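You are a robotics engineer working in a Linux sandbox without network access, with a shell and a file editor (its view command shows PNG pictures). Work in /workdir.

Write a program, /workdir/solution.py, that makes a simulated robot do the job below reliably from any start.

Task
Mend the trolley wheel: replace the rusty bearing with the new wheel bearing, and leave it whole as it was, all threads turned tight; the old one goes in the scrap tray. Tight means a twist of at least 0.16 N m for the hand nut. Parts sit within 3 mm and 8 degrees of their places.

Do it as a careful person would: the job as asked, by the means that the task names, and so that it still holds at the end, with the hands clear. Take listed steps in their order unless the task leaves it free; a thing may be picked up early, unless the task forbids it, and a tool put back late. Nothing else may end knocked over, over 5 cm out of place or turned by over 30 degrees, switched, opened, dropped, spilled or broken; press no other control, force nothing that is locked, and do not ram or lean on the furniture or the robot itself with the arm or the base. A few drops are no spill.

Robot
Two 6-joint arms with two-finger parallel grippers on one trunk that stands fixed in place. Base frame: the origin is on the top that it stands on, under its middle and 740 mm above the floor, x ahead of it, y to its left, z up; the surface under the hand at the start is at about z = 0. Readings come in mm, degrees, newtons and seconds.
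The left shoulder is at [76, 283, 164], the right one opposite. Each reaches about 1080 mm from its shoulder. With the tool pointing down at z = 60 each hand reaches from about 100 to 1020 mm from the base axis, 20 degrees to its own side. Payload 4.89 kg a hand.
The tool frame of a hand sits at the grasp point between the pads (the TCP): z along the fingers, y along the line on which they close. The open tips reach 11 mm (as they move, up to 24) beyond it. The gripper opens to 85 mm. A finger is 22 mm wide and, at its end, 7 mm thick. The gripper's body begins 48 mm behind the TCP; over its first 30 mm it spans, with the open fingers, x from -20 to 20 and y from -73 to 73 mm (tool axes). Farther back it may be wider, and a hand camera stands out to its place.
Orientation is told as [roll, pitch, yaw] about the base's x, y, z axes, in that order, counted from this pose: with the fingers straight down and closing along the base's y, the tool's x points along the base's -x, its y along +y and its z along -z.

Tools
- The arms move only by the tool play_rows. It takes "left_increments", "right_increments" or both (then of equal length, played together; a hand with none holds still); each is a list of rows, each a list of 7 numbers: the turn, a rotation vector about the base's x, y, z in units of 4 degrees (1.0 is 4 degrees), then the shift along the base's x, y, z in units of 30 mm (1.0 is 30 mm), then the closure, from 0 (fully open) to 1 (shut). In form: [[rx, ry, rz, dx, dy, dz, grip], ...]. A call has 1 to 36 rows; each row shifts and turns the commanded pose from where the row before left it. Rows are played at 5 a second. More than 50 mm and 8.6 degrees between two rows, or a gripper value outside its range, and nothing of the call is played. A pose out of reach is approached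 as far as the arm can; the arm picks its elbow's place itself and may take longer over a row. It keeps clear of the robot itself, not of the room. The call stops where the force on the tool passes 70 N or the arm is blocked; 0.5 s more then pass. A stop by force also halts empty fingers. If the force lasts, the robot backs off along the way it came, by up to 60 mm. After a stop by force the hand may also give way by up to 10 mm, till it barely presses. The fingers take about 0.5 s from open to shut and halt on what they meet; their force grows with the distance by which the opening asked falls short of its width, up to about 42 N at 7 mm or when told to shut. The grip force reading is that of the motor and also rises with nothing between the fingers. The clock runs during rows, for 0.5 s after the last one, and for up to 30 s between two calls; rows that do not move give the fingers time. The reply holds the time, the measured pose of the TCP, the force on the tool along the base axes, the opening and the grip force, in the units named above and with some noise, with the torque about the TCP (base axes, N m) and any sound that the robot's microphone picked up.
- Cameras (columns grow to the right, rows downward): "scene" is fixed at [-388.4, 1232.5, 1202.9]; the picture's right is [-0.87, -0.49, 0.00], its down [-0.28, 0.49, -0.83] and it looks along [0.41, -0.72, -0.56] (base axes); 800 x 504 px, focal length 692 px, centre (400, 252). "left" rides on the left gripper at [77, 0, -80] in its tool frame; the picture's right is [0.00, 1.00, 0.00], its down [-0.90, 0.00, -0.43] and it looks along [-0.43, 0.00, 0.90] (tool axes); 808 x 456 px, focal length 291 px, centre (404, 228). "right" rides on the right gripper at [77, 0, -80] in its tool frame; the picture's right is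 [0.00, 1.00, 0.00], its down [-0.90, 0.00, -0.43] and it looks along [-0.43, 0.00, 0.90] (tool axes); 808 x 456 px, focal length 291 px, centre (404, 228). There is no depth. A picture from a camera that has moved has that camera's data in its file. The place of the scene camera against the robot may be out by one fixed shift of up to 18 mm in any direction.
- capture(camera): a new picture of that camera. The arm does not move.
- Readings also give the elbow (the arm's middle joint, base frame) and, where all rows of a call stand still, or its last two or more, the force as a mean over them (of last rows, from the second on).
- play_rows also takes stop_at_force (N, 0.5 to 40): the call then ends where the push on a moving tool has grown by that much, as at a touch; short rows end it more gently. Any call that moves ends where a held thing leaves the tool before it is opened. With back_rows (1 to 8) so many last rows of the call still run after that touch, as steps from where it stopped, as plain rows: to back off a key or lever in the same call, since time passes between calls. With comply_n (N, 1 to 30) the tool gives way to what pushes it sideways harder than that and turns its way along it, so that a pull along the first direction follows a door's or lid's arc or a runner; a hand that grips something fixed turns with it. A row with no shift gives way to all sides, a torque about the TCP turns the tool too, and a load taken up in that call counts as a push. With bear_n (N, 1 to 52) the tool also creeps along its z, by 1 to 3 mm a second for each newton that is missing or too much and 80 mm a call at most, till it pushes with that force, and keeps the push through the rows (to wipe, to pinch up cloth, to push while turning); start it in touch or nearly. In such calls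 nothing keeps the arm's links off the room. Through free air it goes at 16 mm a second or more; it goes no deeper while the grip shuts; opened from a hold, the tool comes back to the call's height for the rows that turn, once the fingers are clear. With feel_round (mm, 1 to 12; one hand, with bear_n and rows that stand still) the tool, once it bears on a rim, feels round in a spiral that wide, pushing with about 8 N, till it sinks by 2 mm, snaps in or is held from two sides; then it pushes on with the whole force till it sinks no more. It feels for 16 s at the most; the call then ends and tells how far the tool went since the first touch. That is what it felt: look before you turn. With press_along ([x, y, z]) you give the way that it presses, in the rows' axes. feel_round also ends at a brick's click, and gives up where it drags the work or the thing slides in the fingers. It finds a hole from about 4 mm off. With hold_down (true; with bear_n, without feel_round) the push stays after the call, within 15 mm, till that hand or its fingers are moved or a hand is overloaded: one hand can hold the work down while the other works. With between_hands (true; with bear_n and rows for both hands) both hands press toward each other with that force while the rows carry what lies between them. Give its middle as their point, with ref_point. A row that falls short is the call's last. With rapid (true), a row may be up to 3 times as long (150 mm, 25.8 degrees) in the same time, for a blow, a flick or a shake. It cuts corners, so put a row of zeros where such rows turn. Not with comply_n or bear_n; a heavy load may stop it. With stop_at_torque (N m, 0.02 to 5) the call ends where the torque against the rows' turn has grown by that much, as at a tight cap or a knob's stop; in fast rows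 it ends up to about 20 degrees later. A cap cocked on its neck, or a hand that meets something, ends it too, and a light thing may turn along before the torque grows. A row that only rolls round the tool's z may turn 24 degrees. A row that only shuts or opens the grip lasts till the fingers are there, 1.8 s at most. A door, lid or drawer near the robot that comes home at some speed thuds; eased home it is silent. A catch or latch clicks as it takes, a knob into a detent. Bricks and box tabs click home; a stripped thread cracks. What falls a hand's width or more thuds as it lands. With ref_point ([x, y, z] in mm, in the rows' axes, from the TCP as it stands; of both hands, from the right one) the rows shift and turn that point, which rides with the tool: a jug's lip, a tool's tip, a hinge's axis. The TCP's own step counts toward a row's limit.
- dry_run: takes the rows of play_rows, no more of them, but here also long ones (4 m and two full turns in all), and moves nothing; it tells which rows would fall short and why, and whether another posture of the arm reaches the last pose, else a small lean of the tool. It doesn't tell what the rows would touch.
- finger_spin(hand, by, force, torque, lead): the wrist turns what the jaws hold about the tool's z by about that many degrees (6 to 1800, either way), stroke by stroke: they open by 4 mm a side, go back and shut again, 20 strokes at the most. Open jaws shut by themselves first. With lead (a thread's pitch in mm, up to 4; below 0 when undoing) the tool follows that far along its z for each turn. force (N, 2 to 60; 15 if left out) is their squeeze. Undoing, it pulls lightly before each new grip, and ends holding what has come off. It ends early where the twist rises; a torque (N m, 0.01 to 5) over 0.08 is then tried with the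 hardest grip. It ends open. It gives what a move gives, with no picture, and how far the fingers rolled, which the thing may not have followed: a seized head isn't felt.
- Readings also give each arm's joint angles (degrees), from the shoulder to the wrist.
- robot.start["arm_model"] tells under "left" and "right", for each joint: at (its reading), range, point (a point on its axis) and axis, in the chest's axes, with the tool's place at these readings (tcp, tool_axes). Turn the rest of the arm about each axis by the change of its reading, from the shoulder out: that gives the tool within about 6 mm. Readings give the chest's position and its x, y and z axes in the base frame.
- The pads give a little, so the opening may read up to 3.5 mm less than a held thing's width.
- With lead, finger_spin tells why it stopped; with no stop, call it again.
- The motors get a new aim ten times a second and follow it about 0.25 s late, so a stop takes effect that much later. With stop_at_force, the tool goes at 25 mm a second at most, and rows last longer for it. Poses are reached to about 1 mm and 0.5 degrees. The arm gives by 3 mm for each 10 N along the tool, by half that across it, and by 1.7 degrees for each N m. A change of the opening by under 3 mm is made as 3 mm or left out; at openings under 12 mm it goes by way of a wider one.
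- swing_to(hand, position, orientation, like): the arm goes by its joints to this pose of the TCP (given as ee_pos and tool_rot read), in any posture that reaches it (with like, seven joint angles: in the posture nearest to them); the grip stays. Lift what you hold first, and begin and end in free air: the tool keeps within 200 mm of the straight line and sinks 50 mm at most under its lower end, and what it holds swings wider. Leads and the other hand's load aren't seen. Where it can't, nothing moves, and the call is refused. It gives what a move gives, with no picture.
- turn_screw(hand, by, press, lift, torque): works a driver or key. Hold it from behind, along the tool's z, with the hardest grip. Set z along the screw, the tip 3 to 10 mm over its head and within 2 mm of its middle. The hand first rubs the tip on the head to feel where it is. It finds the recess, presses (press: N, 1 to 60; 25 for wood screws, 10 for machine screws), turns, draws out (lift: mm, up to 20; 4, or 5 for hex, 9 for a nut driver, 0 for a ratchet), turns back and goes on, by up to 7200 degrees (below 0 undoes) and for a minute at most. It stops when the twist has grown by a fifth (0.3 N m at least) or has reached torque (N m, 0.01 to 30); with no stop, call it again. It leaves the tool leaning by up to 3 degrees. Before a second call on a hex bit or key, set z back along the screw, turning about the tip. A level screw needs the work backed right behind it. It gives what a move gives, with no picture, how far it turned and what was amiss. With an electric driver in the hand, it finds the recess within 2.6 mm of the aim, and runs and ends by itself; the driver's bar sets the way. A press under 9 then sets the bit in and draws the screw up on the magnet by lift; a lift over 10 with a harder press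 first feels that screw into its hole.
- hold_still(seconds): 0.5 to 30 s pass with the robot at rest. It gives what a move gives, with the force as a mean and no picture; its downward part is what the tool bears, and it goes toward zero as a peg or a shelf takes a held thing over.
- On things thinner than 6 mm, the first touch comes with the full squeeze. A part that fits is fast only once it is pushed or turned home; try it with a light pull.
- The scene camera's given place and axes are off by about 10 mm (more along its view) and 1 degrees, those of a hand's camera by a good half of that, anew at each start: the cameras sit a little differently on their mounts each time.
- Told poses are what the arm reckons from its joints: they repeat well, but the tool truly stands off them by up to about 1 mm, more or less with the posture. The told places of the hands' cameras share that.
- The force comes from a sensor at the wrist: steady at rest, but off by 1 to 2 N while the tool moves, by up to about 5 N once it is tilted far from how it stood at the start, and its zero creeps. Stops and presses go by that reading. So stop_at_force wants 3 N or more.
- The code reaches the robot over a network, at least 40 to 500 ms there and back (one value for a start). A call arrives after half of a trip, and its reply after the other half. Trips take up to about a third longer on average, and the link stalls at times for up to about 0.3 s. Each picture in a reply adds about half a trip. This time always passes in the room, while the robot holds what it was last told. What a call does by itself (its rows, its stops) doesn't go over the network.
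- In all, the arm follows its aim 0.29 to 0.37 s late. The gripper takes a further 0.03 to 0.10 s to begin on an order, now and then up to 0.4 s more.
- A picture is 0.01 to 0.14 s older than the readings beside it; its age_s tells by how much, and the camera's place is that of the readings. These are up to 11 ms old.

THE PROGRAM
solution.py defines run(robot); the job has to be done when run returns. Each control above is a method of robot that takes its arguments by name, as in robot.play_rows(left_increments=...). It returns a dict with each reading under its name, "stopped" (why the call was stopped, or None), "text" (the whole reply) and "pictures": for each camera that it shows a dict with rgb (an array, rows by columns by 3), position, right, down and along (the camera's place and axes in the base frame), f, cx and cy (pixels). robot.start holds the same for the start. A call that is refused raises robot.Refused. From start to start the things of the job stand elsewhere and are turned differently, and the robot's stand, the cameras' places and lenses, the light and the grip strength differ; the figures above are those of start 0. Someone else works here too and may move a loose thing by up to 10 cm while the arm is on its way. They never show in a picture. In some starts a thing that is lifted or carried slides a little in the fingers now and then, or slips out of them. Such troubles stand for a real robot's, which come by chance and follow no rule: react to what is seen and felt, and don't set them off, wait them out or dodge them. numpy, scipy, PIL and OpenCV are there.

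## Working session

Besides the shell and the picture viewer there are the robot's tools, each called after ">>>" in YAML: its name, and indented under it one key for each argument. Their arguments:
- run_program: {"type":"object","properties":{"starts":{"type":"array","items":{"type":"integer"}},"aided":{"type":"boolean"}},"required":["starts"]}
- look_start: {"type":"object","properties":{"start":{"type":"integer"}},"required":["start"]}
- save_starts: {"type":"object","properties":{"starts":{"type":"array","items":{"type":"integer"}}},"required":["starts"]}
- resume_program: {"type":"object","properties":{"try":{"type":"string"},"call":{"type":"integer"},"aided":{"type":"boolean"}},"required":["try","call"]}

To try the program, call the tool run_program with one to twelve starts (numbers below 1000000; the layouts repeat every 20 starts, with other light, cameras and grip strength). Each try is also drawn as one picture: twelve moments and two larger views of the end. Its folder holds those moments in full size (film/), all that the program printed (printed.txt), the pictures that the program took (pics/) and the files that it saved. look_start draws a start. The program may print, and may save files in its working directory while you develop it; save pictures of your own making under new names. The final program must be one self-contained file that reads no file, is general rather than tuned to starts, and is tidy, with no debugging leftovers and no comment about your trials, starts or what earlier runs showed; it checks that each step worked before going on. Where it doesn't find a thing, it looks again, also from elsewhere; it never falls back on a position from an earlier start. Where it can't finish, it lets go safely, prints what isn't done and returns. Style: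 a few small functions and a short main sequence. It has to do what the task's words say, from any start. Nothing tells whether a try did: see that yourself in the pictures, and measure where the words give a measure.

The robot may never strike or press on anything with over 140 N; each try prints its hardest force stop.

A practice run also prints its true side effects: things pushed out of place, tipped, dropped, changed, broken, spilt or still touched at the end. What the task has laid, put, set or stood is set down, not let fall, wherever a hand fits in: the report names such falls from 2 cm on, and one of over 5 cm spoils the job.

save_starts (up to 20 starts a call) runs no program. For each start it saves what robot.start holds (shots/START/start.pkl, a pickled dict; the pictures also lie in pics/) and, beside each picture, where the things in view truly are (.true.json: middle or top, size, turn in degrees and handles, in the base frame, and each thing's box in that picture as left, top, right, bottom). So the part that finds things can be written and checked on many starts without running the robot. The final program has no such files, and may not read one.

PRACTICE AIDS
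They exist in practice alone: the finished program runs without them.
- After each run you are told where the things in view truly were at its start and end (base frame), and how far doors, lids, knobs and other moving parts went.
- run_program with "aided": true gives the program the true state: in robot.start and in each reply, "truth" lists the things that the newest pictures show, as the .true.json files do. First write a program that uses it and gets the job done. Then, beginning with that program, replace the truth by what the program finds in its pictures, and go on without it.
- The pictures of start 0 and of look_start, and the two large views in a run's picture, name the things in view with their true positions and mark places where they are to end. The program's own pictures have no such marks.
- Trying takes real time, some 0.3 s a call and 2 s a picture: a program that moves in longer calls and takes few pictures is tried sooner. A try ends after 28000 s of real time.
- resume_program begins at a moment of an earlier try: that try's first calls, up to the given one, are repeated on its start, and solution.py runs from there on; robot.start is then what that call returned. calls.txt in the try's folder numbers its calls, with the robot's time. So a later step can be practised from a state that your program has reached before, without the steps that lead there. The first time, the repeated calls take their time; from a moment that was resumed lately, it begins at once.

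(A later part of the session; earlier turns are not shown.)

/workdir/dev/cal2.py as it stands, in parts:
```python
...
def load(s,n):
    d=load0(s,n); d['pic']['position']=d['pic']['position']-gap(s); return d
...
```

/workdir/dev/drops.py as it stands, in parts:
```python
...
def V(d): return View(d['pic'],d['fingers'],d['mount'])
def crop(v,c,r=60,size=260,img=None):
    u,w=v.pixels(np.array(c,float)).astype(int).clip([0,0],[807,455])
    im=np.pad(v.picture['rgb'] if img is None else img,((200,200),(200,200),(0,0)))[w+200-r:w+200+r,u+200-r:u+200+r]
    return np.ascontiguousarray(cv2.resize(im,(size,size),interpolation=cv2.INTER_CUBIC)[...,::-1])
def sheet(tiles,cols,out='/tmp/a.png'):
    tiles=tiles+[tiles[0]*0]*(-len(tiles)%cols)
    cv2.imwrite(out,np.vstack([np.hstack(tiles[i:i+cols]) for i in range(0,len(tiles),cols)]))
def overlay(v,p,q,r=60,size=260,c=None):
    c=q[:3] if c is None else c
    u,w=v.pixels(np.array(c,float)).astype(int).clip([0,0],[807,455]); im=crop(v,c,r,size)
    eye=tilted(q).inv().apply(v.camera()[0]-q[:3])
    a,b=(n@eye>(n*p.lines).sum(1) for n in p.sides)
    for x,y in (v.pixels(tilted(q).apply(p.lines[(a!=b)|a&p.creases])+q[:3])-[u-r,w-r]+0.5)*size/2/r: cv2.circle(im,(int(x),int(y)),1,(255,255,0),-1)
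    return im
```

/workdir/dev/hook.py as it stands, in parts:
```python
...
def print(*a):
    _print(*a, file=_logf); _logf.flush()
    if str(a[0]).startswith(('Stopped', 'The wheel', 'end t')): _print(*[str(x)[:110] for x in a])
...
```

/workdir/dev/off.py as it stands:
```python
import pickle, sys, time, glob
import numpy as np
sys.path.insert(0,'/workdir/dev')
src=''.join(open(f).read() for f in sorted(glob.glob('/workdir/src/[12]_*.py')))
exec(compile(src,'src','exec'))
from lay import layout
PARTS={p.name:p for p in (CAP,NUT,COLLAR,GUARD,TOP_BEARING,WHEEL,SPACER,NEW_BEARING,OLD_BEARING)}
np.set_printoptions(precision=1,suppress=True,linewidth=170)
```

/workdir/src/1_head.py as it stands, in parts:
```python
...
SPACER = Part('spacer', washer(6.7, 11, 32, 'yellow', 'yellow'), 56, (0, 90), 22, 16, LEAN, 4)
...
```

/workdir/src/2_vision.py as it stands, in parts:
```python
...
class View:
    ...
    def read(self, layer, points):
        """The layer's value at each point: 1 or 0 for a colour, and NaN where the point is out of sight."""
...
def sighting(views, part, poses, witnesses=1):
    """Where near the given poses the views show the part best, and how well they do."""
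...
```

View /workdir/runs/021_start1/film.png

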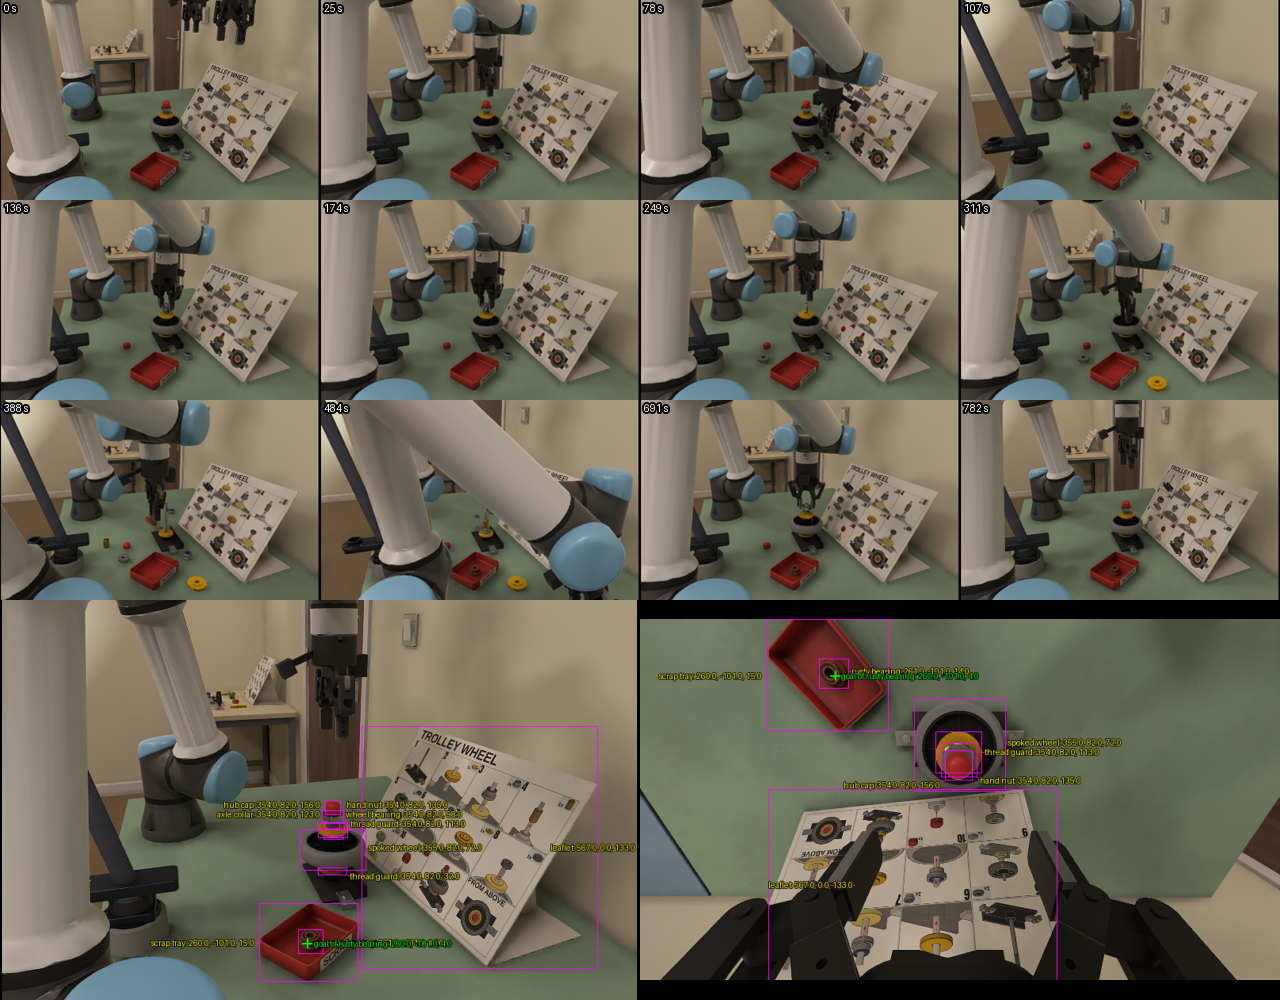

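>>> run_program:
  starts: [7,8,11,14,15,16,17,18,19,0,10,6]
  aided: true

```text
start 7: the program ran to its end; ended at 990 s after 453 calls; force stops 0; side effects: none; picture: runs/022_start7/film.png
truly, at the start (base frame, mm): wheel bearing middle [18.0, -91.0, 10.0], turned 9.0 degrees; wheel bearing middle [254.0, 82.0, 98.0], turned -90.0 degrees; thread guard middle [254.0, 82.0, 32.0], turned -90.0 degrees; thread guard middle [254.0, 82.0, 113.0], turned -90.0 degrees; spoked wheel middle [254.0, 82.0, 72.0], turned -90.0 degrees; axle collar middle [254.0, 82.0, 123.0], turned -90.0 degrees; hand nut middle [254.0, 82.0, 135.0], turned -90.0 degrees; hub cap middle [254.0, 82.0, 156.0], turned -90.0 degrees; leaflet middle [486.0, 99.0, 133.0], turned -96.0 degrees; light switch rocker middle [636.0, 600.0, 453.0], turned to 7.0 degrees (shut -7.0, open 7.0)
truly, at the end (base frame, mm): wheel bearing middle [254.0, 82.0, 98.0], turned -30.0 degrees; thread guard middle [254.0, 82.0, 32.0], turned -90.0 degrees; thread guard middle [254.0, 82.0, 113.0], turned -90.0 degrees; spoked wheel middle [254.0, 82.0, 72.0], turned -90.0 degrees; axle collar middle [254.0, 82.0, 123.0], turned -90.0 degrees; hand nut middle [254.0, 82.0, 135.0], turned -147.0 degrees; hub cap middle [254.0, 82.0, 156.0], turned -90.0 degrees; rusty bearing middle [252.0, -193.0, 14.0], turned -15.0 degrees; scrap tray top [251.0, -193.0, 4.0], turned -95.0 degrees; leaflet middle [486.0, 99.0, 133.0], turned -96.0 degrees; light switch rocker middle [636.0, 600.0, 453.0], turned to 7.0 degrees (shut -7.0, open 7.0); scrap tray middle [251.0, -193.0, 15.0], turned -95.0 degrees
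truly, parts that move: light switch rocker turns from -7 (shut) to 7 (open) degrees: 7 at the start, 7 to 7 on the way, 7 at the end
The wheel is mended and the rusty bearing is in the scrap tray.
end t 989.7 calls 453 test drops 0 cpu 44

start 8: the program did not end by itself; ended at 42 s after 35 calls; force stops 0; side effects: none; picture: runs/022_start8/film.png
truly, at the start (base frame, mm): wheel bearing middle [434.0, -50.0, 10.0], turned 2.0 degrees; thread guard middle [354.0, 82.0, 32.0], turned -90.0 degrees; thread guard middle [354.0, 82.0, 113.0], turned -90.0 degrees; spoked wheel middle [354.0, 82.0, 72.0], turned -90.0 degrees; axle collar middle [354.0, 82.0, 123.0], turned -90.0 degrees; hand nut middle [354.0, 82.0, 135.0], turned -90.0 degrees; hub cap middle [354.0, 82.0, 156.0], turned -90.0 degrees; scrap tray top [207.0, -197.0, 4.0], turned -179.0 degrees; leaflet middle [589.0, -1.0, 133.0], turned -94.0 degrees
truly, at the end (base frame, mm): wheel bearing middle [434.0, -50.0, 10.0], turned 2.0 degrees; thread guard middle [354.0, 82.0, 32.0], turned -90.0 degrees; thread guard middle [354.0, 82.0, 113.0], turned -90.0 degrees; spoked wheel middle [354.0, 82.0, 72.0], turned -90.0 degrees; axle collar middle [354.0, 82.0, 123.0], turned -90.0 degrees; hand nut middle [354.0, 82.0, 135.0], turned -90.0 degrees; hub cap middle [354.0, 82.0, 156.0], turned -90.0 degrees; scrap tray top [207.0, -197.0, 4.0], turned -179.0 degrees; leaflet middle [589.0, -1.0, 133.0], turned -94.0 degrees; scrap tray middle [207.0, -197.0, 15.0], turned -179.0 degrees

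start 11: the program ran to its end; ended at 818 s after 402 calls; force stops 0; side effects: none; picture: runs/022_start11/film.png
truly, at the start (base frame, mm): wheel bearing middle [173.0, -121.0, 10.0], turned -65.0 degrees; thread guard middle [354.0, 32.0, 113.0], turned -90.0 degrees; spoked wheel middle [354.0, 32.0, 72.0], turned -90.0 degrees; axle collar middle [354.0, 32.0, 123.0], turned -90.0 degrees; hand nut middle [354.0, 32.0, 135.0], turned -90.0 degrees; hub cap middle [354.0, 32.0, 156.0], turned -90.0 degrees; scrap tray top [513.0, -163.0, 4.0], turned -96.0 degrees; leaflet middle [595.0, 140.0, 133.0], turned -89.0 degrees; scrap tray middle [513.0, -163.0, 15.0], turned -96.0 degrees
truly, at the end (base frame, mm): thread guard middle [354.0, 33.0, 113.0], turned -81.0 degrees; spoked wheel middle [354.0, 32.0, 72.0], turned -90.0 degrees; hand nut middle [354.0, 32.0, 135.0], turned -127.0 degrees; hub cap middle [354.0, 32.0, 156.0], turned -82.0 degrees; rusty bearing middle [512.0, -163.0, 14.0], turned 177.0 degrees; scrap tray top [513.0, -163.0, 4.0], turned -96.0 degrees; leaflet middle [595.0, 140.0, 133.0], turned -89.0 degrees; scrap tray middle [513.0, -163.0, 15.0], turned -96.0 degrees
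The wheel is mended and the rusty bearing is in the scrap tray.
end t 817.8 calls 402 test drops 0 cpu 38

start 14: the program did not end by itself; ended at 40 s after 34 calls; force stops 0; side effects: none; picture: runs/022_start14/film.png
truly, at the start (base frame, mm): thread guard middle [254.0, 82.0, 113.0], turned -90.0 degrees; spoked wheel middle [254.0, 82.0, 72.0], turned -90.0 degrees; axle collar middle [254.0, 82.0, 123.0], turned -90.0 degrees; hand nut middle [254.0, 82.0, 135.0], turned -90.0 degrees; hub cap middle [254.0, 82.0, 156.0], turned -90.0 degrees; scrap tray top [205.0, -115.0, 4.0], turned 93.0 degrees; leaflet middle [489.0, 151.0, 133.0], turned -87.0 degrees
truly, at the end (base frame, mm): wheel bearing middle [68.0, -113.0, 10.0], turned 27.0 degrees; thread guard middle [254.0, 82.0, 113.0], turned -90.0 degrees; spoked wheel middle [254.0, 82.0, 72.0], turned -90.0 degrees; hand nut middle [254.0, 82.0, 135.0], turned -90.0 degrees; hub cap middle [254.0, 82.0, 156.0], turned -90.0 degrees; scrap tray top [205.0, -115.0, 4.0], turned 93.0 degrees; leaflet middle [489.0, 151.0, 133.0], turned -87.0 degrees; scrap tray middle [205.0, -115.0, 15.0], turned 93.0 degrees

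start 15: the program ran to its end; ended at 892 s after 455 calls; force stops 0; side effects: none; picture: runs/022_start15/film.png
truly, at the start (base frame, mm): wheel bearing middle [170.0, -233.0, 10.0], turned -105.0 degrees; thread guard middle [254.0, 32.0, 113.0], turned -90.0 degrees; spoked wheel middle [254.0, 32.0, 72.0], turned -90.0 degrees; hand nut middle [254.0, 32.0, 135.0], turned -90.0 degrees; hub cap middle [254.0, 32.0, 156.0], turned -90.0 degrees; scrap tray top [144.0, -109.0, 4.0], turned -155.0 degrees; leaflet middle [443.0, 151.0, 133.0], turned -88.0 degrees
truly, at the end (base frame, mm): thread guard middle [254.0, 32.0, 113.0], turned -90.0 degrees; spoked wheel middle [254.0, 32.0, 72.0], turned -90.0 degrees; hand nut middle [254.0, 32.0, 135.0], turned -134.0 degrees; hub cap middle [254.0, 32.0, 156.0], turned -90.0 degrees; rusty bearing middle [143.0, -109.0, 14.0], turned -46.0 degrees; scrap tray top [144.0, -109.0, 4.0], turned -155.0 degrees; leaflet middle [443.0, 151.0, 133.0], turned -88.0 degrees; scrap tray middle [144.0, -109.0, 15.0], turned -155.0 degrees
The wheel is mended and the rusty bearing is in the scrap tray.
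end t 891.8 calls 455 test drops 0 cpu 47

start 16: the program ran to its end; ended at 1029 s after 517 calls; force stops 0; side effects: none; picture: runs/022_start16/film.png
truly, at the start (base frame, mm): wheel bearing middle [199.0, -224.0, 10.0], turned 131.0 degrees; wheel bearing middle [304.0, -18.0, 98.0], turned -90.0 degrees; thread guard middle [304.0, -18.0, 32.0], turned -90.0 degrees; thread guard middle [304.0, -18.0, 113.0], turned -90.0 degrees; spoked wheel middle [304.0, -18.0, 72.0], turned -90.0 degrees; axle collar middle [304.0, -18.0, 123.0], turned -90.0 degrees; hand nut middle [304.0, -18.0, 135.0], turned -90.0 degrees; hub cap middle [304.0, -18.0, 156.0], turned -90.0 degrees; rusty bearing middle [304.0, -18.0, 47.0], turned -90.0 degrees; scrap tray top [452.0, -261.0, 4.0], turned -114.0 degrees; leaflet middle [539.0, 71.0, 133.0], turned -85.0 degrees
truly, at the end (base frame, mm): wheel bearing middle [304.0, -17.0, 47.0], turned 86.0 degrees; wheel bearing middle [304.0, -18.0, 98.0], turned -90.0 degrees; thread guard middle [304.0, -18.0, 32.0], turned -90.0 degrees; thread guard middle [304.0, -18.0, 113.0], turned -90.0 degrees; spoked wheel middle [304.0, -17.0, 72.0], turned -92.0 degrees; axle collar middle [304.0, -18.0, 123.0], turned -90.0 degrees; hand nut middle [304.0, -18.0, 135.0], turned -121.0 degrees; hub cap middle [304.0, -18.0, 156.0], turned -90.0 degrees; rusty bearing middle [452.0, -261.0, 14.0], turned -26.0 degrees; scrap tray top [452.0, -261.0, 4.0], turned -114.0 degrees; leaflet middle [539.0, 71.0, 133.0], turned -85.0 degrees; light switch rocker middle [685.0, 500.0, 453.0], turned to 7.0 degrees (shut -7.0, open 7.0); scrap tray middle [452.0, -261.0, 15.0], turned -114.0 degrees
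truly, parts that move: light switch rocker turns from -7 (shut) to 7 (open) degrees: 7 at the start, 7 to 7 on the way, 7 at the end
The wheel is mended and the rusty bearing is in the scrap tray.
end t 1028.5 calls 517 test drops 0 cpu 64

start 17: the program ran to its end; ended at 821 s after 412 calls; force stops 0; side effects: none; picture: runs/022_start17/film.png
truly, at the start (base frame, mm): thread guard middle [254.0, 82.0, 113.0], turned -90.0 degrees; spoked wheel middle [254.0, 82.0, 72.0], turned -90.0 degrees; hand nut middle [254.0, 82.0, 135.0], turned -90.0 degrees; hub cap middle [254.0, 82.0, 156.0], turned -90.0 degrees; scrap tray top [314.0, -66.0, 4.0], turned -166.0 degrees; leaflet middle [507.0, 144.0, 133.0], turned -92.0 degrees; scrap tray middle [314.0, -66.0, 15.0], turned -166.0 degrees
truly, at the end (base frame, mm): thread guard middle [254.0, 82.0, 113.0], turned -97.0 degrees; spoked wheel middle [254.0, 82.0, 72.0], turned -90.0 degrees; hand nut middle [254.0, 82.0, 135.0], turned -157.0 degrees; hub cap middle [254.0, 82.0, 156.0], turned -91.0 degrees; rusty bearing middle [315.0, -65.0, 14.0], turned -90.0 degrees; scrap tray top [314.0, -66.0, 4.0], turned -166.0 degrees; scrap tray middle [314.0, -66.0, 15.0], turned -166.0 degrees; leaflet middle [507.0, 144.0, 133.0], turned -92.0 degrees
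The wheel is mended and the rusty bearing is in the scrap tray.
end t 821.0 calls 412 test drops 0 cpu 40

start 18: the program ran to its end; ended at 895 s after 441 calls; force stops 0; side effects: none; picture: runs/022_start18/film.png
truly, at the start (base frame, mm): wheel bearing middle [299.0, -266.0, 10.0], turned -143.0 degrees; wheel bearing middle [354.0, -18.0, 98.0], turned -90.0 degrees; thread guard middle [354.0, -18.0, 32.0], turned -90.0 degrees; thread guard middle [354.0, -18.0, 113.0], turned -90.0 degrees; spoked wheel middle [354.0, -18.0, 72.0], turned -90.0 degrees; axle collar middle [354.0, -18.0, 123.0], turned -90.0 degrees; hand nut middle [354.0, -18.0, 135.0], turned -90.0 degrees; hub cap middle [354.0, -18.0, 156.0], turned -90.0 degrees; rusty bearing middle [354.0, -18.0, 47.0], turned -90.0 degrees; scrap tray top [414.0, -298.0, 4.0], turned -115.0 degrees; leaflet middle [582.0, 61.0, 133.0], turned -80.0 degrees; scrap tray middle [414.0, -298.0, 15.0], turned -115.0 degrees
truly, at the end (base frame, mm): wheel bearing middle [354.0, -18.0, 47.0], turned -163.0 degrees; wheel bearing middle [354.0, -18.0, 98.0], turned -90.0 degrees; thread guard middle [355.0, -18.0, 32.0], turned -90.0 degrees; thread guard middle [354.0, -18.0, 113.0], turned -91.0 degrees; spoked wheel middle [355.0, -18.0, 72.0], turned -90.0 degrees; axle collar middle [354.0, -18.0, 123.0], turned -91.0 degrees; hand nut middle [354.0, -18.0, 135.0], turned -125.0 degrees; hub cap middle [354.0, -18.0, 156.0], turned -90.0 degrees; rusty bearing middle [414.0, -299.0, 14.0], turned -90.0 degrees; scrap tray top [414.0, -298.0, 4.0], turned -115.0 degrees; leaflet middle [582.0, 61.0, 133.0], turned -80.0 degrees; scrap tray middle [414.0, -298.0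, 15.0], turned -115.0 degrees; light switch rocker middle [735.0, 500.0, 453.0], turned to 7.0 degrees (shut -7.0, open 7.0)
truly, parts that move: light switch rocker turns from -7 (shut) to 7 (open) degrees: 7 at the start, 7 to 7 on the way, 7 at the end
The wheel is mended and the rusty bearing is in the scrap tray.
end t 894.4 calls 441 test drops 0 cpu 46

start 19: the program ran to its end; ended at 877 s after 480 calls; force stops 0; side effects: none; picture: runs/022_start19/film.png
truly, at the start (base frame, mm): wheel bearing middle [266.0, -93.0, 10.0], turned -15.0 degrees; wheel bearing middle [254.0, 82.0, 98.0], turned -90.0 degrees; thread guard middle [254.0, 82.0, 32.0], turned -90.0 degrees; thread guard middle [254.0, 82.0, 113.0], turned -90.0 degrees; spoked wheel middle [254.0, 82.0, 72.0], turned -90.0 degrees; axle collar middle [254.0, 82.0, 123.0], turned -90.0 degrees; hand nut middle [254.0, 82.0, 135.0], turned -90.0 degrees; hub cap middle [254.0, 82.0, 156.0], turned -90.0 degrees; scrap tray top [202.0, -227.0, 4.0], turned -76.0 degrees; leaflet middle [489.0, 31.0, 133.0], turned -89.0 degrees
truly, at the end (base frame, mm): wheel bearing middle [254.0, 82.0, 98.0], turned -90.0 degrees; thread guard middle [253.0, 82.0, 32.0], turned -90.0 degrees; thread guard middle [254.0, 82.0, 113.0], turned -84.0 degrees; spoked wheel middle [255.0, 82.0, 72.0], turned -93.0 degrees; axle collar middle [254.0, 82.0, 123.0], turned -103.0 degrees; hand nut middle [254.0, 82.0, 135.0], turned -156.0 degrees; hub cap middle [254.0, 82.0, 156.0], turned -90.0 degrees; rusty bearing middle [202.0, -226.0, 14.0], turned 0.0 degrees; scrap tray top [202.0, -227.0, 4.0], turned -76.0 degrees; leaflet middle [489.0, 31.0, 133.0], turned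 -89.0 degrees; light switch rocker middle [636.0, 600.0, 453.0], turned to 7.0 degrees (shut -7.0, open 7.0); scrap tray middle [202.0, -227.0, 15.0], turned -76.0 degrees
truly, parts that move: light switch rocker turns from -7 (shut) to 7 (open) degrees: 7 at the start, 7 to 7 on the way, 7 at the end
The wheel is mended and the rusty bearing is in the scrap tray.
end t 876.5 calls 480 test drops 0 cpu 50

start 0: the program did not end by itself; ended at 50 s after 35 calls; force stops 0; side effects: none; picture: runs/022_start0/film.png
truly, at the start (base frame, mm): wheel bearing middle [109.0, 22.0, 10.0], turned 177.0 degrees; thread guard middle [254.0, 82.0, 113.0], turned -90.0 degrees; spoked wheel middle [254.0, 82.0, 72.0], turned -90.0 degrees; hand nut middle [254.0, 82.0, 135.0], turned -90.0 degrees; hub cap middle [254.0, 82.0, 156.0], turned -90.0 degrees; light switch rocker middle [636.0, 600.0, 453.0], turned to 7.0 degrees (shut -7.0, open 7.0); leaflet middle [497.0, 33.0, 133.0], turned -87.0 degrees
truly, at the end (base frame, mm): wheel bearing middle [109.0, 22.0, 10.0], turned 177.0 degrees; thread guard middle [254.0, 82.0, 113.0], turned -90.0 degrees; spoked wheel middle [254.0, 82.0, 72.0], turned -90.0 degrees; hand nut middle [254.0, 82.0, 135.0], turned -90.0 degrees; hub cap middle [254.0, 82.0, 156.0], turned -90.0 degrees; scrap tray top [282.0, -180.0, 4.0], turned 27.0 degrees; leaflet middle [497.0, 33.0, 133.0], turned -87.0 degrees; scrap tray middle [282.0, -180.0, 15.0], turned 27.0 degrees; light switch rocker middle [636.0, 600.0, 453.0], turned to 7.0 degrees (shut -7.0, open 7.0)
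truly, parts that move: light switch rocker turns from -7 (shut) to 7 (open) degrees: 7 at the start, 7 to 7 on the way, 7 at the end

start 10: the program ran to its end; ended at 885 s after 416 calls; force stops 0; side effects: none; picture: runs/022_start10/film.png
truly, at the start (base frame, mm): wheel bearing middle [341.0, 115.0, 10.0], turned -78.0 degrees; thread guard middle [254.0, 82.0, 113.0], turned -90.0 degrees; spoked wheel middle [254.0, 82.0, 72.0], turned -90.0 degrees; axle collar middle [254.0, 82.0, 123.0], turned -90.0 degrees; hand nut middle [254.0, 82.0, 135.0], turned -90.0 degrees; hub cap middle [254.0, 82.0, 156.0], turned -90.0 degrees; leaflet middle [480.0, 48.0, 133.0], turned -91.0 degrees
truly, at the end (base frame, mm): wheel bearing middle [254.0, 82.0, 47.0], turned -45.0 degrees; thread guard middle [254.0, 82.0, 113.0], turned -90.0 degrees; spoked wheel middle [254.0, 82.0, 72.0], turned -90.0 degrees; hand nut middle [254.0, 82.0, 135.0], turned -156.0 degrees; hub cap middle [254.0, 82.0, 156.0], turned -90.0 degrees; rusty bearing middle [197.0, -176.0, 14.0], turned 0.0 degrees; scrap tray top [198.0, -177.0, 4.0], turned -78.0 degrees; leaflet middle [480.0, 48.0, 133.0], turned -91.0 degrees; scrap tray middle [198.0, -177.0, 15.0], turned -78.0 degrees
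The wheel is mended and the rusty bearing is in the scrap tray.
end t 884.4 calls 416 test drops 0 cpu 43

start 6: the program crashed; ended at 468 s after 419 calls; force stops 0; side effects: none; picture: runs/022_start6/film.png
truly, at the start (base frame, mm): thread guard middle [254.0, -18.0, 32.0], turned -90.0 degrees; thread guard middle [254.0, -18.0, 113.0], turned -90.0 degrees; spoked wheel middle [254.0, -18.0, 72.0], turned -90.0 degrees; axle collar middle [254.0, -18.0, 123.0], turned -90.0 degrees; hand nut middle [254.0, -18.0, 135.0], turned -90.0 degrees; hub cap middle [254.0, -18.0, 156.0], turned -90.0 degrees; scrap tray top [366.0, -302.0, 4.0], turned -84.0 degrees; leaflet middle [460.0, 37.0, 133.0], turned -96.0 degrees; scrap tray middle [366.0, -302.0, 15.0], turned -84.0 degrees
truly, at the end (base frame, mm): spacer tube middle [441.0, 364.0, 16.0], turned 145.0 degrees; spoked wheel middle [528.0, -328.0, 27.0], turned -91.0 degrees; axle collar middle [125.0, -92.0, 5.0], turned -90.0 degrees; scrap tray top [366.0, -302.0, 4.0], turned -84.0 degrees; leaflet middle [460.0, 37.0, 133.0], turned -96.0 degrees; light switch rocker middle [635.0, 500.0, 453.0], turned to 7.0 degrees (shut -7.0, open 7.0)
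truly, parts that move: light switch rocker turns from -7 (shut) to 7 (open) degrees: 7 at the start, 7 to 7 on the way, 7 at the end
solution.py:346: RuntimeWarning: Mean of empty slice.
  return np.sort([match(view, part, poses, blur) for view in views], 0)[-witnesses:].mean(0)
  ret = ret.dtype.type(ret / rcount)
Traceback (most recent call last):
  File "solution.py", line 1080, in run
    _run(_Rob(robot)); print('end t', _S['t'], 'calls', _S['n'], 'test drops', _S['drops'], 'cpu %.0f' % _time.process_time())
    ~~~~^^^^^^^^^^^^^
  File "solution.py", line 1001, in run
    persist(job, *to_do[0])
    ~~~~~~~^^^^^^^^^^^^^^^^
  File "solution.py", line 965, in persist
    job.recover(part, attempt)
    ~~~~~~~~~~~^^^^^^^^^^^^^^^
  File "solution.py", line 1028, in g
    try: r = f(self, *a, **k)
             ~^^^^^^^^^^^^^^^
  File "solution.py", line 934, in recover
    self.search(part, views + self.survey(30 * (attempt % 3 - 1)))
    ~~~~~~~~~~~^^^^^^^^^^^^^^^^^^^^^^^^^^^^^^^^^^^^^^^^^^^^^^^^^^^
  File "solution.py", line 1028, in g
    try: r = f(self, *a, **k)
             ~^^^^^^^^^^^^^^^
  File "solution.py", line 761, in search
    guess, _ = sighting(views, part, poses, witnesses)
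               ~~~~~~~~^^^^^^^^^^^^^^^^^^^^^^^^^^^^^^^
  File "solution.py", line 1063, in sighting
    t0 = _time.process_time(); pose, fit = _sighting(views, part, poses, witnesses); note = ''
                                           ~~~~~~~~~^^^^^^^^^^^^^^^^^^^^^^^^^^^^^^^
  File "solution.py", line 352, in sighting
    score, best = np.concatenate([agreed(views, part, batch, 3, witnesses) for batch in batches]), []
                  ~~~~~~~~~~~~~~^^^^^^^^^^^^^^^^^^^^^^^^^^^^^^^^^^^^^^^^^^^^^^^^^^^^^^^^^^^^^^^^^
ValueError: zero-dimensional arrays cannot be concatenated
```

```bash
cd /workdir && cut -c1-190 runs/022_start6/log.txt | sed -n '/pick_up(spacer/,$p' | awk '/dry:/{n++; if(n%25!=1) next} {print}' | head -70
```

```text
== pick_up(spacer) t 315.2 call 180
   approach(spacer) -> ('grip-33', True, array([253.2, -27.8, 159.7, -33.2,  89.8]))
   see 186 spacer [253.6 -19.6  72.    0.   -8. ] fit 0.57 v1 0.0s 
   feel_to([253.  -27.8  94.5 -33.   90. ],4) -> False [253.4 -27.4  94.7 -32.9  90.3] w 36.4 F [-0.4, -0.6, 1.2]
   close(grip-33) -> None [253.4 -27.4  94.8 -32.9  90.3] w 22.0 F [-0.7, -0.5, 1.3]
   feel_to([253.4 -27.4 210.5 -32.9  90.3],14) -> False [253.  -27.5 210.3 -32.9  90.3] w 22.0 F [-0.5, -0.4, 0.1]
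== set_down(_,0,_) t 334.4 call 189
      dry: right hand would fall short: row 16, 17, 18, 19, 20, 21, 22 (row 16: the arm would meet the other arm; short by 7.0 mm a
      dry: right hand would fall short: row 24, 25, 26, 27, 28, 29, 30, 31, 32 (row 24: the arm would meet the other arm; short by 
   feel_to([431.5 368.9  26.5 -33.  -30. ],3) -> True [431.4 368.9  38.7 -32.9 -30.1] w 22.0 F [-1.2, 1.5, 1.4]
   see 238 spacer [437.7 364.9  16.    0.   13.9] fit 0.74 v1 0.2s | spacer tube err [-3.3  0.9  0. ] tilt 0
== pick_up(rusty bearing) t 352.6 call 238
   approach(rusty bearing) -> ('grip-33', True, array([252.9, -25.9, 137.1, -32.9,  90.3]))
   see 244 rusty bearing [253.8 -17.9  46.5   0.  -21.6] fit 0.47 v1 0.1s 
   feel_to([253.  -25.   72.8 -33.   90. ],4) -> False [252.7 -25.   73.  -32.7  90. ] w 43.2 F [0.3, -0.6, 0.9]
   close(grip-33) -> None [252.8 -25.   73.4 -33.2  89.9] w 28.8 F [0.6, -0.4, 2.3]
   feel_to([252.8 -25.  207.7 -33.2  89.9],14) -> False [253.  -25.1 207.1 -32.9  89.8] w 28.8 F [-0.7, 0.3, -0.1]
   spot_tray() -> [ 365.2 -301.    95.7]
== set_down(_,4,_) t 379.1 call 252
   feel_to([ 365.2 -308.1   27.8  -33.    90. ],3) -> True [ 365.5 -307.9   40.7  -32.8   90.1] w 28.8 F [-0.7, -0.8, -0.3]
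   see 259 rusty bearing [ 365.7 -301.2   13.5    0.     4.6] fit 0.61 v1 0.5s | rusty bearing err [-0.3  0.8 -0.5] tilt 0
   spot_tray() -> [ 364.5 -301.3   96. ]
== pick_up(new bearing) t 397.3 call 263
   approach(new bearing) -> ('grip-33', True, array([  56.6, -164.9,  101.1,  -32.8,  164.8]))
   see 274 new bearing [  50.2 -162.4    9.5    0.    22.5] fit 0.78 v1 0.5s | wheel bearing err [-0.8  0.6 -0.5] tilt 0
   feel_to([  57.  -164.2   35.8  -33.   165. ],4) -> False [  56.9 -164.6   36.3  -33.   164.7] w 43.2 F [-0.4, -1.0, 0.7]
   see 276 new bearing [  49.7 -162.7    9.5    0.   -10.8] fit 0.63 v1 0.5s | wheel bearing err [-1.3  0.3 -0.5] tilt 0
   close(grip-33) -> None [  56.8 -164.7   36.3  -33.   164.7] w 28.8 F [-0.6, -1.1, 0.6]
   feel_to([  56.8 -164.7   51.3  -33.   164.7],14) -> False [  57.1 -164.5   51.   -33.   164.7] w 28.8 F [0.0, -0.7, -1.0]
== put_on() t 420.8 call 278
   feel_to([253.2 -24.9  63.8 -33.   90. ],6) -> True [253.7 -23.8  72.3 -32.9  89.8] w 28.1 F [-0.4, -0.2, 0.1]
   see 285 new bearing [254.  -18.4  46.5   0.   -4.1] fit 0.42 v1 0.2s 
== pick_up(spacer) t 435.4 call 285
   approach(spacer) -> ('grip-33', True, array([429.9, 371. , 103.9, -32.9, -30.1]))
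   see 293 spacer [437.9 364.9  16.    0.    9. ] fit 0.72 v1 0.2s | spacer tube err [-3.1  0.9  0. ] tilt 0
   feel_to([429.4 369.8  38.5 -33.  -30. ],4) -> False [429.3 369.8  38.8 -33.2 -30.4] w 36.4 F [-1.4, 0.4, 0.7]
   see 295 spacer [455.2 351.4  11.   90.   67.6] fit 0.48 v1 0.2s | spacer tube err [ 14.2 -12.6  -5. ] tilt 0
      dry: right hand would fall short: row 2, 3, 4, 5, 6, 7, 17, 18, 19, 20, 21, 22, 23, 24, 25, 26, 27, 28, 29, 30, 31, 32 (row 2
  !! approach(spacer) the spacer is out of reach [429.  370.1 103.9 -32.9 -30.1] 36.4 call 301
== recover(spacer,1) t 451.6 call 301
   feel_to([429.  370.1 168.9 -32.9 -30.1],10) -> False [429.1 370.  168.2 -32.9 -30.1] w 60.5 F [-1.3, 0.6, -0.2]
      dry: right hand would fall short: row 2, 3, 4, 5 (row 2: joint 3 at its end (1 is at the shoulder); short by 10.0 mm and 0.0 
      dry: right hand would fall short: row 1, 2, 3, 4, 5, 6 (row 1: joint 3 at its end (1 is at the shoulder); short by 12.0 mm an
      dry: right hand would fall short: row 5, 9, 10, 11, 12, 13, 14, 15, 16, 17, 18, 19, 20, 21, 22 (row 5: joint 3 at its end (1 
      dry: right hand would fall short: row 2, 3, 4, 5, 6 (row 2: joint 3 at its end (1 is at the shoulder); short by 40.0 mm and 0
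== search(spacer,_) t 456.6 call 419
```

```bash
cd /workdir && cat > /tmp/t1.py <<'E'
exec(open('/workdir/dev/drops.py').read())
tiles=[]
for f,q in (('runs/022_start6/v0293.pkl',(437.9,364.9,16,0,0)),('runs/022_start6/v0295.pkl',(437.9,364.9,16,0,0)),('runs/022_start6/v0295.pkl',(455.2,351.4,11,90,67.6))):
    d=pickle.load(open(f,'rb')); v=V(d); q=np.array(q,float)
    im=v.picture['rgb'].copy(); im[v.hidden]//=2
    tiles+= [overlay(v,SPACER,q,130,400), crop(v,q[:3],130,400,im)]
    print([round(float(t(v,SPACER,q[None],1.2)[0]),2) for t in (face_match,halo_match,line_match)], sighting([v],SPACER,q[None]))
sheet(tiles[0::2]+tiles[1::2],3)
E
python3 /tmp/t1.py; grep -h "map_bench" runs/022_start*/log.txt | cut -c1-150; grep -h "!!" runs/022_start*/log.txt | cut -c1-170
```

```text
[0.9, 1.0, 0.7] (array([437.6, 365.3,  16. ,   0. ,   8. ]), np.float64(0.7234741436938444))
[0.71, 1.0, 0.53] (array([437.3, 365. ,  16. ,   0. ,   1.5]), np.float64(0.40989824691977433))
[0.81, 0.87, 0.75] (array([455.2, 351.3,  11. ,  90. ,  67.1]), np.float64(0.4840037714686431))
   map_bench(0) -> (array([254.1,  81.9]), 'mount', array([-1.8,  0.9, -1.3,  0.3,  0.1,  0.1]), 'bracket', array([254.1,  81.9,   0. ]), 'tray', arra
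   map_bench(0) -> (array([354.1,  32.1]), 'mount', array([ 0.6, -3.7, -4.2, -0.8,  0.2,  0.5]), 'bracket', array([354.1,  32.1,   0. ]), 'tray', arra
   map_bench(0) -> (array([253.7,  31.9]), 'mount', array([-2.7, -3.5, -6.8, -0.1,  0.9, -0.4]), 'bracket', array([253.7,  31.9,   1.5]), 'tray', arra
   map_bench(0) -> (array([303.9, -17.5]), 'mount', array([-1.5,  1.1,  0.3, -0.2,  0.2,  0.3]), 'bracket', array([303.9, -17.5,  -1.5]), 'tray', arra
   map_bench(0) -> (array([253.6,  81.2]), 'mount', array([-1. ,  3. ,  2.5, -0.3,  0.3,  0.1]), 'bracket', array([253.6,  81.2,   0. ]), 'tray', arra
   map_bench(0) -> (array([353.8, -17.7]), 'mount', array([-2.8, -4.8, -8.6, -0. , -0.3, -0.3]), 'bracket', array([353.8, -17.7,   0. ]), 'tray', arra
   map_bench(0) -> (array([253.5,  82.4]), 'mount', array([-3.2,  2.8,  3.8, -0.3,  0.4,  0.6]), 'bracket', array([253.5,  82.4,   0. ]), 'tray', arra
   map_bench(0) -> (array([253. , -17.9]), 'mount', array([-2.4, -1.8, -0.8, -0. , -0.2,  0.3]), 'bracket', array([253. , -17.9,  -1.5]), 'tray', arra
   map_bench(0) -> (array([253.8,  81.8]), 'mount', array([-2.4, -5. , -1.8,  0. ,  0.2, -0.1]), 'bracket', array([253.8,  81.8,   0. ]), 'tray', arra
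  !! move([ 516.  -292.   272.5    0.     0. ]) the wheel is not in the fingers [ 516.1 -291.8  272.9    0.     0. ] 33.8 call 176
  !! feel_to([ 404.  -440.    56.6    0.     0. ],3) the wheel is not in the fingers [ 404.1 -440.1  113.4   -0.3   -0.3] 33.9 call 176
  !! feel_to([304.  -24.5 207.7 -33.2  90.3],14) the rusty bearing is not in the fingers [303.5 -24.5 135.8 -33.3  90.3] 19.2 call 251
  !! pick_up(wheel) the wheel is not where it was seen [ 567.6 -379.5   68.    -0.1   -0.1] 58.1 call 264
  !! feel_to([ 536.  -388.    56.6    0.     0. ],3) the wheel is not in the fingers [ 536.1 -388.1   77.5    0.2    0.2] 34.4 call 187
  !! approach(spacer) the spacer is out of reach [429.  370.1 103.9 -32.9 -30.1] 36.4 call 301
  !! approach(spacer) the spacer is out of reach [220.9 -46.1 103.4 -32.8 195. ] 35.6 call 253
```

View /tmp/a.png

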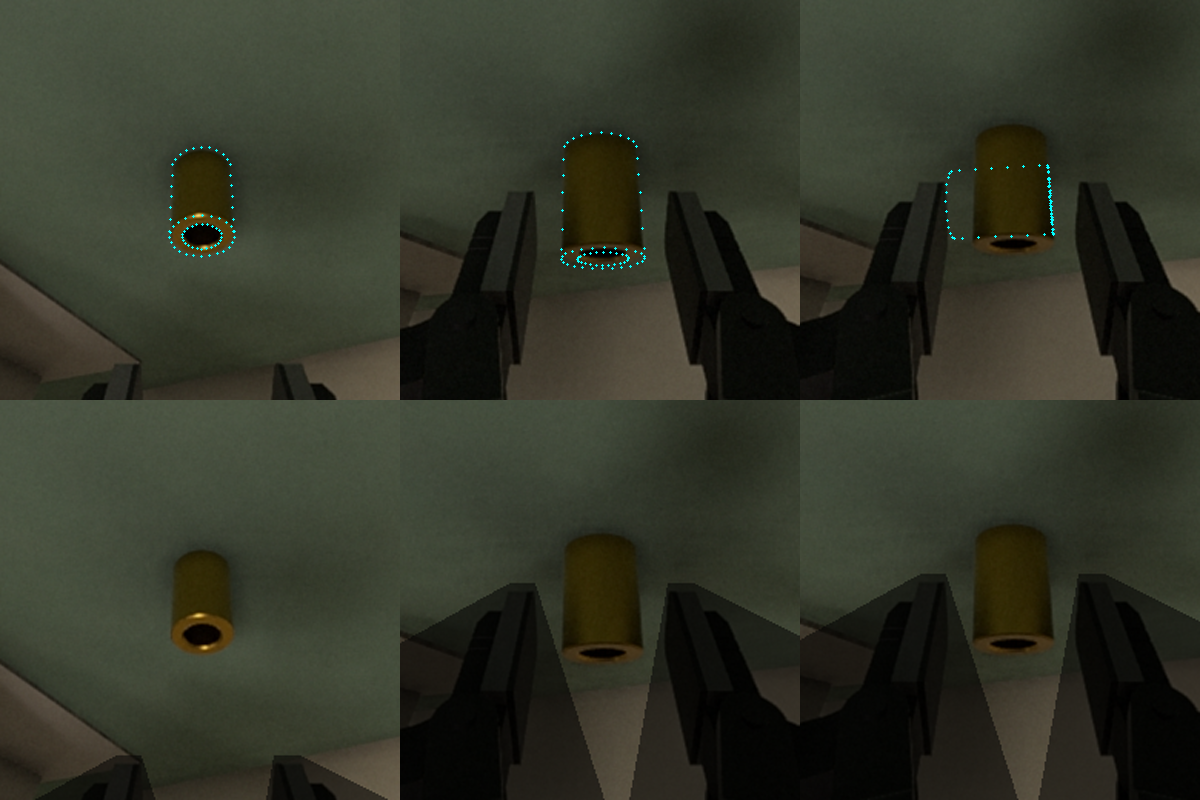

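```bash
cd /workdir && grep -l "!!" runs/022_start*/log.txt; for s in 7 16 18; do echo "---- $s"; grep -v "dry:" runs/022_start$s/log.txt | grep -B7 -A12 "!!" | cut -c1-170; done
```

```text
runs/022_start15/log.txt
runs/022_start16/log.txt
runs/022_start18/log.txt
runs/022_start19/log.txt
runs/022_start6/log.txt
runs/022_start7/log.txt
---- 7
   feel_to([253.5  74.5  63.8 -33.   90. ],6) -> True [254.   74.6  72.6 -33.1  89.8] w 28.4 F [-0.6, -3.2, 0.6]
   see 242 new bearing [254.   81.5  46.5   0.    3.1] fit 0.46 v1 0.3s | wheel bearing err [ 0.  -0.5 -0.5] tilt 0
== pick_up(spacer) t 507.8 call 242
   approach(spacer) -> ('grip-33', True, array([220.7, -46.2, 104.1, -33.1, 194.9]))
   see 250 spacer [211.4 -48.4  16.    0.   18. ] fit 0.60 v1 0.2s | spacer tube err [-0.6 -0.4  0. ] tilt 0
   feel_to([220.9 -45.8  38.5 -33.  195. ],4) -> False [220.9 -45.9  38.1 -32.8 195. ] w 35.6 F [2.0, 0.5, -1.2]
   see 252 spacer [190.2 -50.4  11.   90.  111. ] fit 0.54 v1 0.3s | spacer tube err [-21.8  -2.4  -5. ] tilt 0
  !! approach(spacer) the spacer is out of reach [220.9 -46.1 103.4 -32.8 195. ] 35.6 call 253
== recover(spacer,1) t 526.7 call 253
   feel_to([220.9 -46.1 168.3 -32.8 195. ],10) -> False [220.8 -46.4 168.2 -32.8 195. ] w 59.6 F [1.7, 0.2, -2.0]
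== search(spacer,_) t 570.4 call 279
   see 279 spacer [211.9 -47.9  16.    0.   11.8] fit 0.82 v7 2.1s | spacer tube err [-0.1  0.1  0. ] tilt 0
   see 289 spacer [211.5 -47.9  16.    0.    1.2] fit 0.72 v3 0.5s | spacer tube err [-0.5  0.1  0. ] tilt 0
== pick_up(spacer) t 589.6 call 289
   approach(spacer) -> ('grip-33', True, array([221.2, -45.7, 103.3, -33. , 194.8]))
   see 296 spacer [212.2 -48.   16.    0.   33.8] fit 0.59 v1 0.2s | spacer tube err [0.2 0.  0. ] tilt 0
   feel_to([221.7 -45.4  38.5 -33.  195. ],4) -> False [221.5 -45.3  38.7 -32.9 195.7] w 35.6 F [2.0, -0.2, -1.0]
   see 298 spacer [210.8 -48.   16.    0.  -21.2] fit 0.52 v1 0.2s | spacer tube err [-1.2 -0.   0. ] tilt 0
   close(grip-33) -> None [221.5 -45.4  38.7 -32.9 195.7] w 21.1 F [2.2, -0.2, -1.4]
   feel_to([221.5 -45.4  53.7 -32.9 195.7],14) -> False [221.5 -45.4  53.7 -32.7 195.4] w 21.1 F [1.6, 0.3, -2.8]
---- 16
== pick_up(wheel) t 312.5 call 163
   approach(wheel) -> ('grip0', True, array([303.9, -17.9, 179. ,   0.1,  -0.1]))
   see 169 wheel [303.1 -17.8  72.    0.   -7.7] fit 0.52 v1 0.3s | spacer tube err [-0.9  0.2  0. ] tilt 0
   feel_to([303.9 -17.5 113.6   0.    0. ],4) -> False [303.9 -17.2 113.3   0.    0.2] w 58.1 F [0.3, -0.2, 0.3]
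   close(grip0) -> None [303.9 -17.2 113.6   0.    0.2] w 44.1 F [-0.8, -1.0, 0.7]
   feel_to([303.9 -17.2 240.6   0.    0.2],14) -> False [303.5 -17.3 240.6   0.1   0.2] w 44.1 F [0.1, 0.1, -2.8]
== set_down(_,0,_) t 332.1 call 172
  !! feel_to([ 404.  -440.    56.6    0.     0. ],3) the wheel is not in the fingers [ 404.1 -440.1  113.4   -0.3   -0.3] 33.9 call 176
== recover(wheel,1) t 340.9 call 176
   feel_to([ 404.1 -440.1  178.4   -0.3   -0.3],10) -> False [ 403.7 -439.7  178.2   -0.3   -0.3] w 58.1 F [-0.4, -0.3, -0.1]
== search(wheel,_) t 375.7 call 201
   see 201 wheel [ 401.9 -437.6   27.     0.   -17. ] fit 0.65 v7 4.0s | spoked wheel err [-2.1  2.4  0. ] tilt 0
   see 211 wheel [ 404.4 -440.1   27.     0.     5.6] fit 0.53 v3 1.0s | spoked wheel err [ 0.4 -0.1  0. ] tilt 0
== pick_up(wheel) t 396.9 call 211
   approach(wheel) -> ('grip0', True, array([ 405. , -440.8,  133.7,    0. ,   -0.1]))
   see 216 wheel [ 404.1 -439.9   27.     0.    26.6] fit 0.56 v1 0.5s | spoked wheel err [0.1 0.1 0. ] tilt 0
   feel_to([ 404.1 -439.9   68.6    0.     0. ],4) -> False [ 404.1 -440.2   69.     0.    -0.1] w 58.1 F [0.2, -0.4, 0.2]
   see 218 wheel [ 403.9 -440.    27.     0.    15.3] fit 0.52 v1 0.5s | spoked wheel err [-0.1 -0.   0. ] tilt 0
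   close(grip0) -> None [ 404.1 -440.1   69.1    0.    -0.1] w 44.1 F [-0.5, 0.6, 1.2]
   feel_to([ 404.1 -440.1   84.1    0.    -0.1],14) -> False [ 404.5 -440.5   83.9    0.2   -0.1] w 44.1 F [0.0, -0.1, -2.9]
--
   see 242 spacer [327.6 207.3  16.    0.    1.9] fit 0.71 v1 0.2s | spacer tube err [-0.4 -0.7  0. ] tilt 0
== pick_up(rusty bearing) t 456.0 call 242
   approach(rusty bearing) -> ('grip-33', True, array([304.2, -24.7, 138. , -32.8,  89.9]))
   see 248 rusty bearing [303.7 -17.6  46.5   0.   -5.7] fit 0.42 v1 0.1s | rusty bearing err [-0.3  0.4 -0.5] tilt 0
   feel_to([303.9 -24.6  72.8 -33.   90. ],4) -> False [303.7 -24.3  72.9 -32.8  90.4] w 43.0 F [-0.6, -0.6, 0.4]
   close(grip-33) -> None [304.  -24.5  73.  -33.2  90.3] w 28.7 F [-1.0, -0.9, 0.6]
      >> 251 stopped in row 2 (right hand): the held thing left the tool; the commanded pose is now the measured one
  !! feel_to([304.  -24.5 207.7 -33.2  90.3],14) the rusty bearing is not in the fingers [303.5 -24.5 135.8 -33.3  90.3] 19.2 call 251
== recover(rusty bearing,1) t 473.0 call 251
   feel_to([303.5 -24.6 200.9 -33.2  90.3],10) -> False [303.3 -24.9 200.5 -33.2  90.3] w 43.0 F [-0.4, -0.7, 0.1]
== search(rusty bearing,_) t 508.3 call 277
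   see 277 rusty bearing [303.  -17.1  46.5   0.   17.8] fit 0.45 v7 5.2s | rusty bearing err [-1.   0.9 -0.5] tilt 0
   see 291 rusty bearing [303.1 -17.   46.5   0.   -1.7] fit 0.26 v3 0.7s | rusty bearing err [-0.9  1.  -0.5] tilt 0
   see 291 rusty bearing [299.1 -14.8  82.5   0.   -2.5] fit 0.25 v7 4.7s | rusty bearing err [-4.9  3.2 35.5] tilt 0
   see 306 rusty bearing [303.2 -17.5  46.5   0.   -0.7] fit 0.33 v3 0.7s | rusty bearing err [-0.8  0.5 -0.5] tilt 0
   see 306 rusty bearing [302.3 -16.8 126.5   0.   -4.6] fit 0.29 v7 4.3s | rusty bearing err [-1.7  1.2 79.5] tilt 0
   see 316 rusty bearing [303.4 -18.2  46.5   0.   -9.5] fit 0.41 v3 0.8s | rusty bearing err [-0.6 -0.2 -0.5] tilt 0
== pick_up(rusty bearing) t 587.4 call 316
   approach(rusty bearing) -> ('grip-33', True, array([303.8, -25. , 137.2, -33.3,  89.8]))
   see 321 rusty bearing [303.6 -17.1  46.5   0.    1.3] fit 0.42 v1 0.1s | rusty bearing err [-0.4  0.9 -0.5] tilt 0
---- 18
   feel_to([353.5 -28.2  85.5 -33.   90. ],6) -> True [353.6 -27.9  94.3 -33.2  89.9] w 22.0 F [1.8, -2.0, 2.5]
   see 256 spacer [353.2 -18.7  72.    0.  -12.1] fit 0.51 v1 0.1s | spacer tube err [-0.8 -1.7  0. ] tilt 0
== pick_up(wheel) t 503.3 call 256
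   approach(wheel) -> ('grip0', True, array([ 567.7, -379.6,  133.7,   -0.2,   -0.1]))
   see 262 wheel [ 567.3 -379.7   27.     0.     1.8] fit 0.57 v1 0.5s | spoked wheel err [-0.7  0.3  0. ] tilt 0
   feel_to([ 567.3 -379.7   68.6    0.     0. ],4) -> False [ 567.6 -379.5   68.    -0.1   -0.1] w 58.1 F [0.0, 0.1, 0.7]
   see 264 wheel [ 636.  -388.2   27.     0.     8.5] fit 0.09 v1 0.5s | spoked wheel err [-1.  -0.2  0. ] tilt 0
  !! pick_up(wheel) the wheel is not where it was seen [ 567.6 -379.5   68.    -0.1   -0.1] 58.1 call 264
== recover(wheel,1) t 516.9 call 264
   feel_to([ 567.7 -379.5  133.1    0.3   -0.1],10) -> False [ 567.4 -379.4  133.2    0.3   -0.1] w 81.9 F [0.4, -0.1, -0.3]
== search(wheel,_) t 553.0 call 289
   see 289 wheel [ 636.7 -387.3   27.     0.    -0.6] fit 0.65 v7 3.2s | spoked wheel err [-0.3  0.7  0. ] tilt 0
   see 300 wheel [ 636.8 -387.8   27.     0.   -18.3] fit 0.55 v3 1.1s | spoked wheel err [-0.2  0.2  0. ] tilt 0
== pick_up(wheel) t 575.6 call 300
   approach(wheel) -> ('grip0', True, array([ 637.4, -387.9,  133.6,   -0.1,    0.4]))
   see 305 wheel [ 636.9 -387.9   27.     0.     8.5] fit 0.58 v1 0.6s | spoked wheel err [-0.1  0.1  0. ] tilt 0
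   feel_to([ 636.9 -387.9   68.6    0.     0. ],4) -> False [ 636.3 -387.6   69.1    0.    -0.1] w 58.1 F [0.4, 0.1, 0.4]
   see 307 wheel [ 636.8 -387.9   27.     0.    -1. ] fit 0.54 v1 0.5s | spoked wheel err [-0.2  0.1  0. ] tilt 0
   close(grip0) -> None [ 636.3 -387.6   69.3   -0.2   -0.1] w 44.1 F [0.4, 0.2, 0.3]
   feel_to([ 636.3 -387.6   84.3   -0.2   -0.1],14) -> False [ 636.3 -387.6   83.6   -0.2   -0.1] w 44.1 F [0.2, -0.3, -3.1]
```

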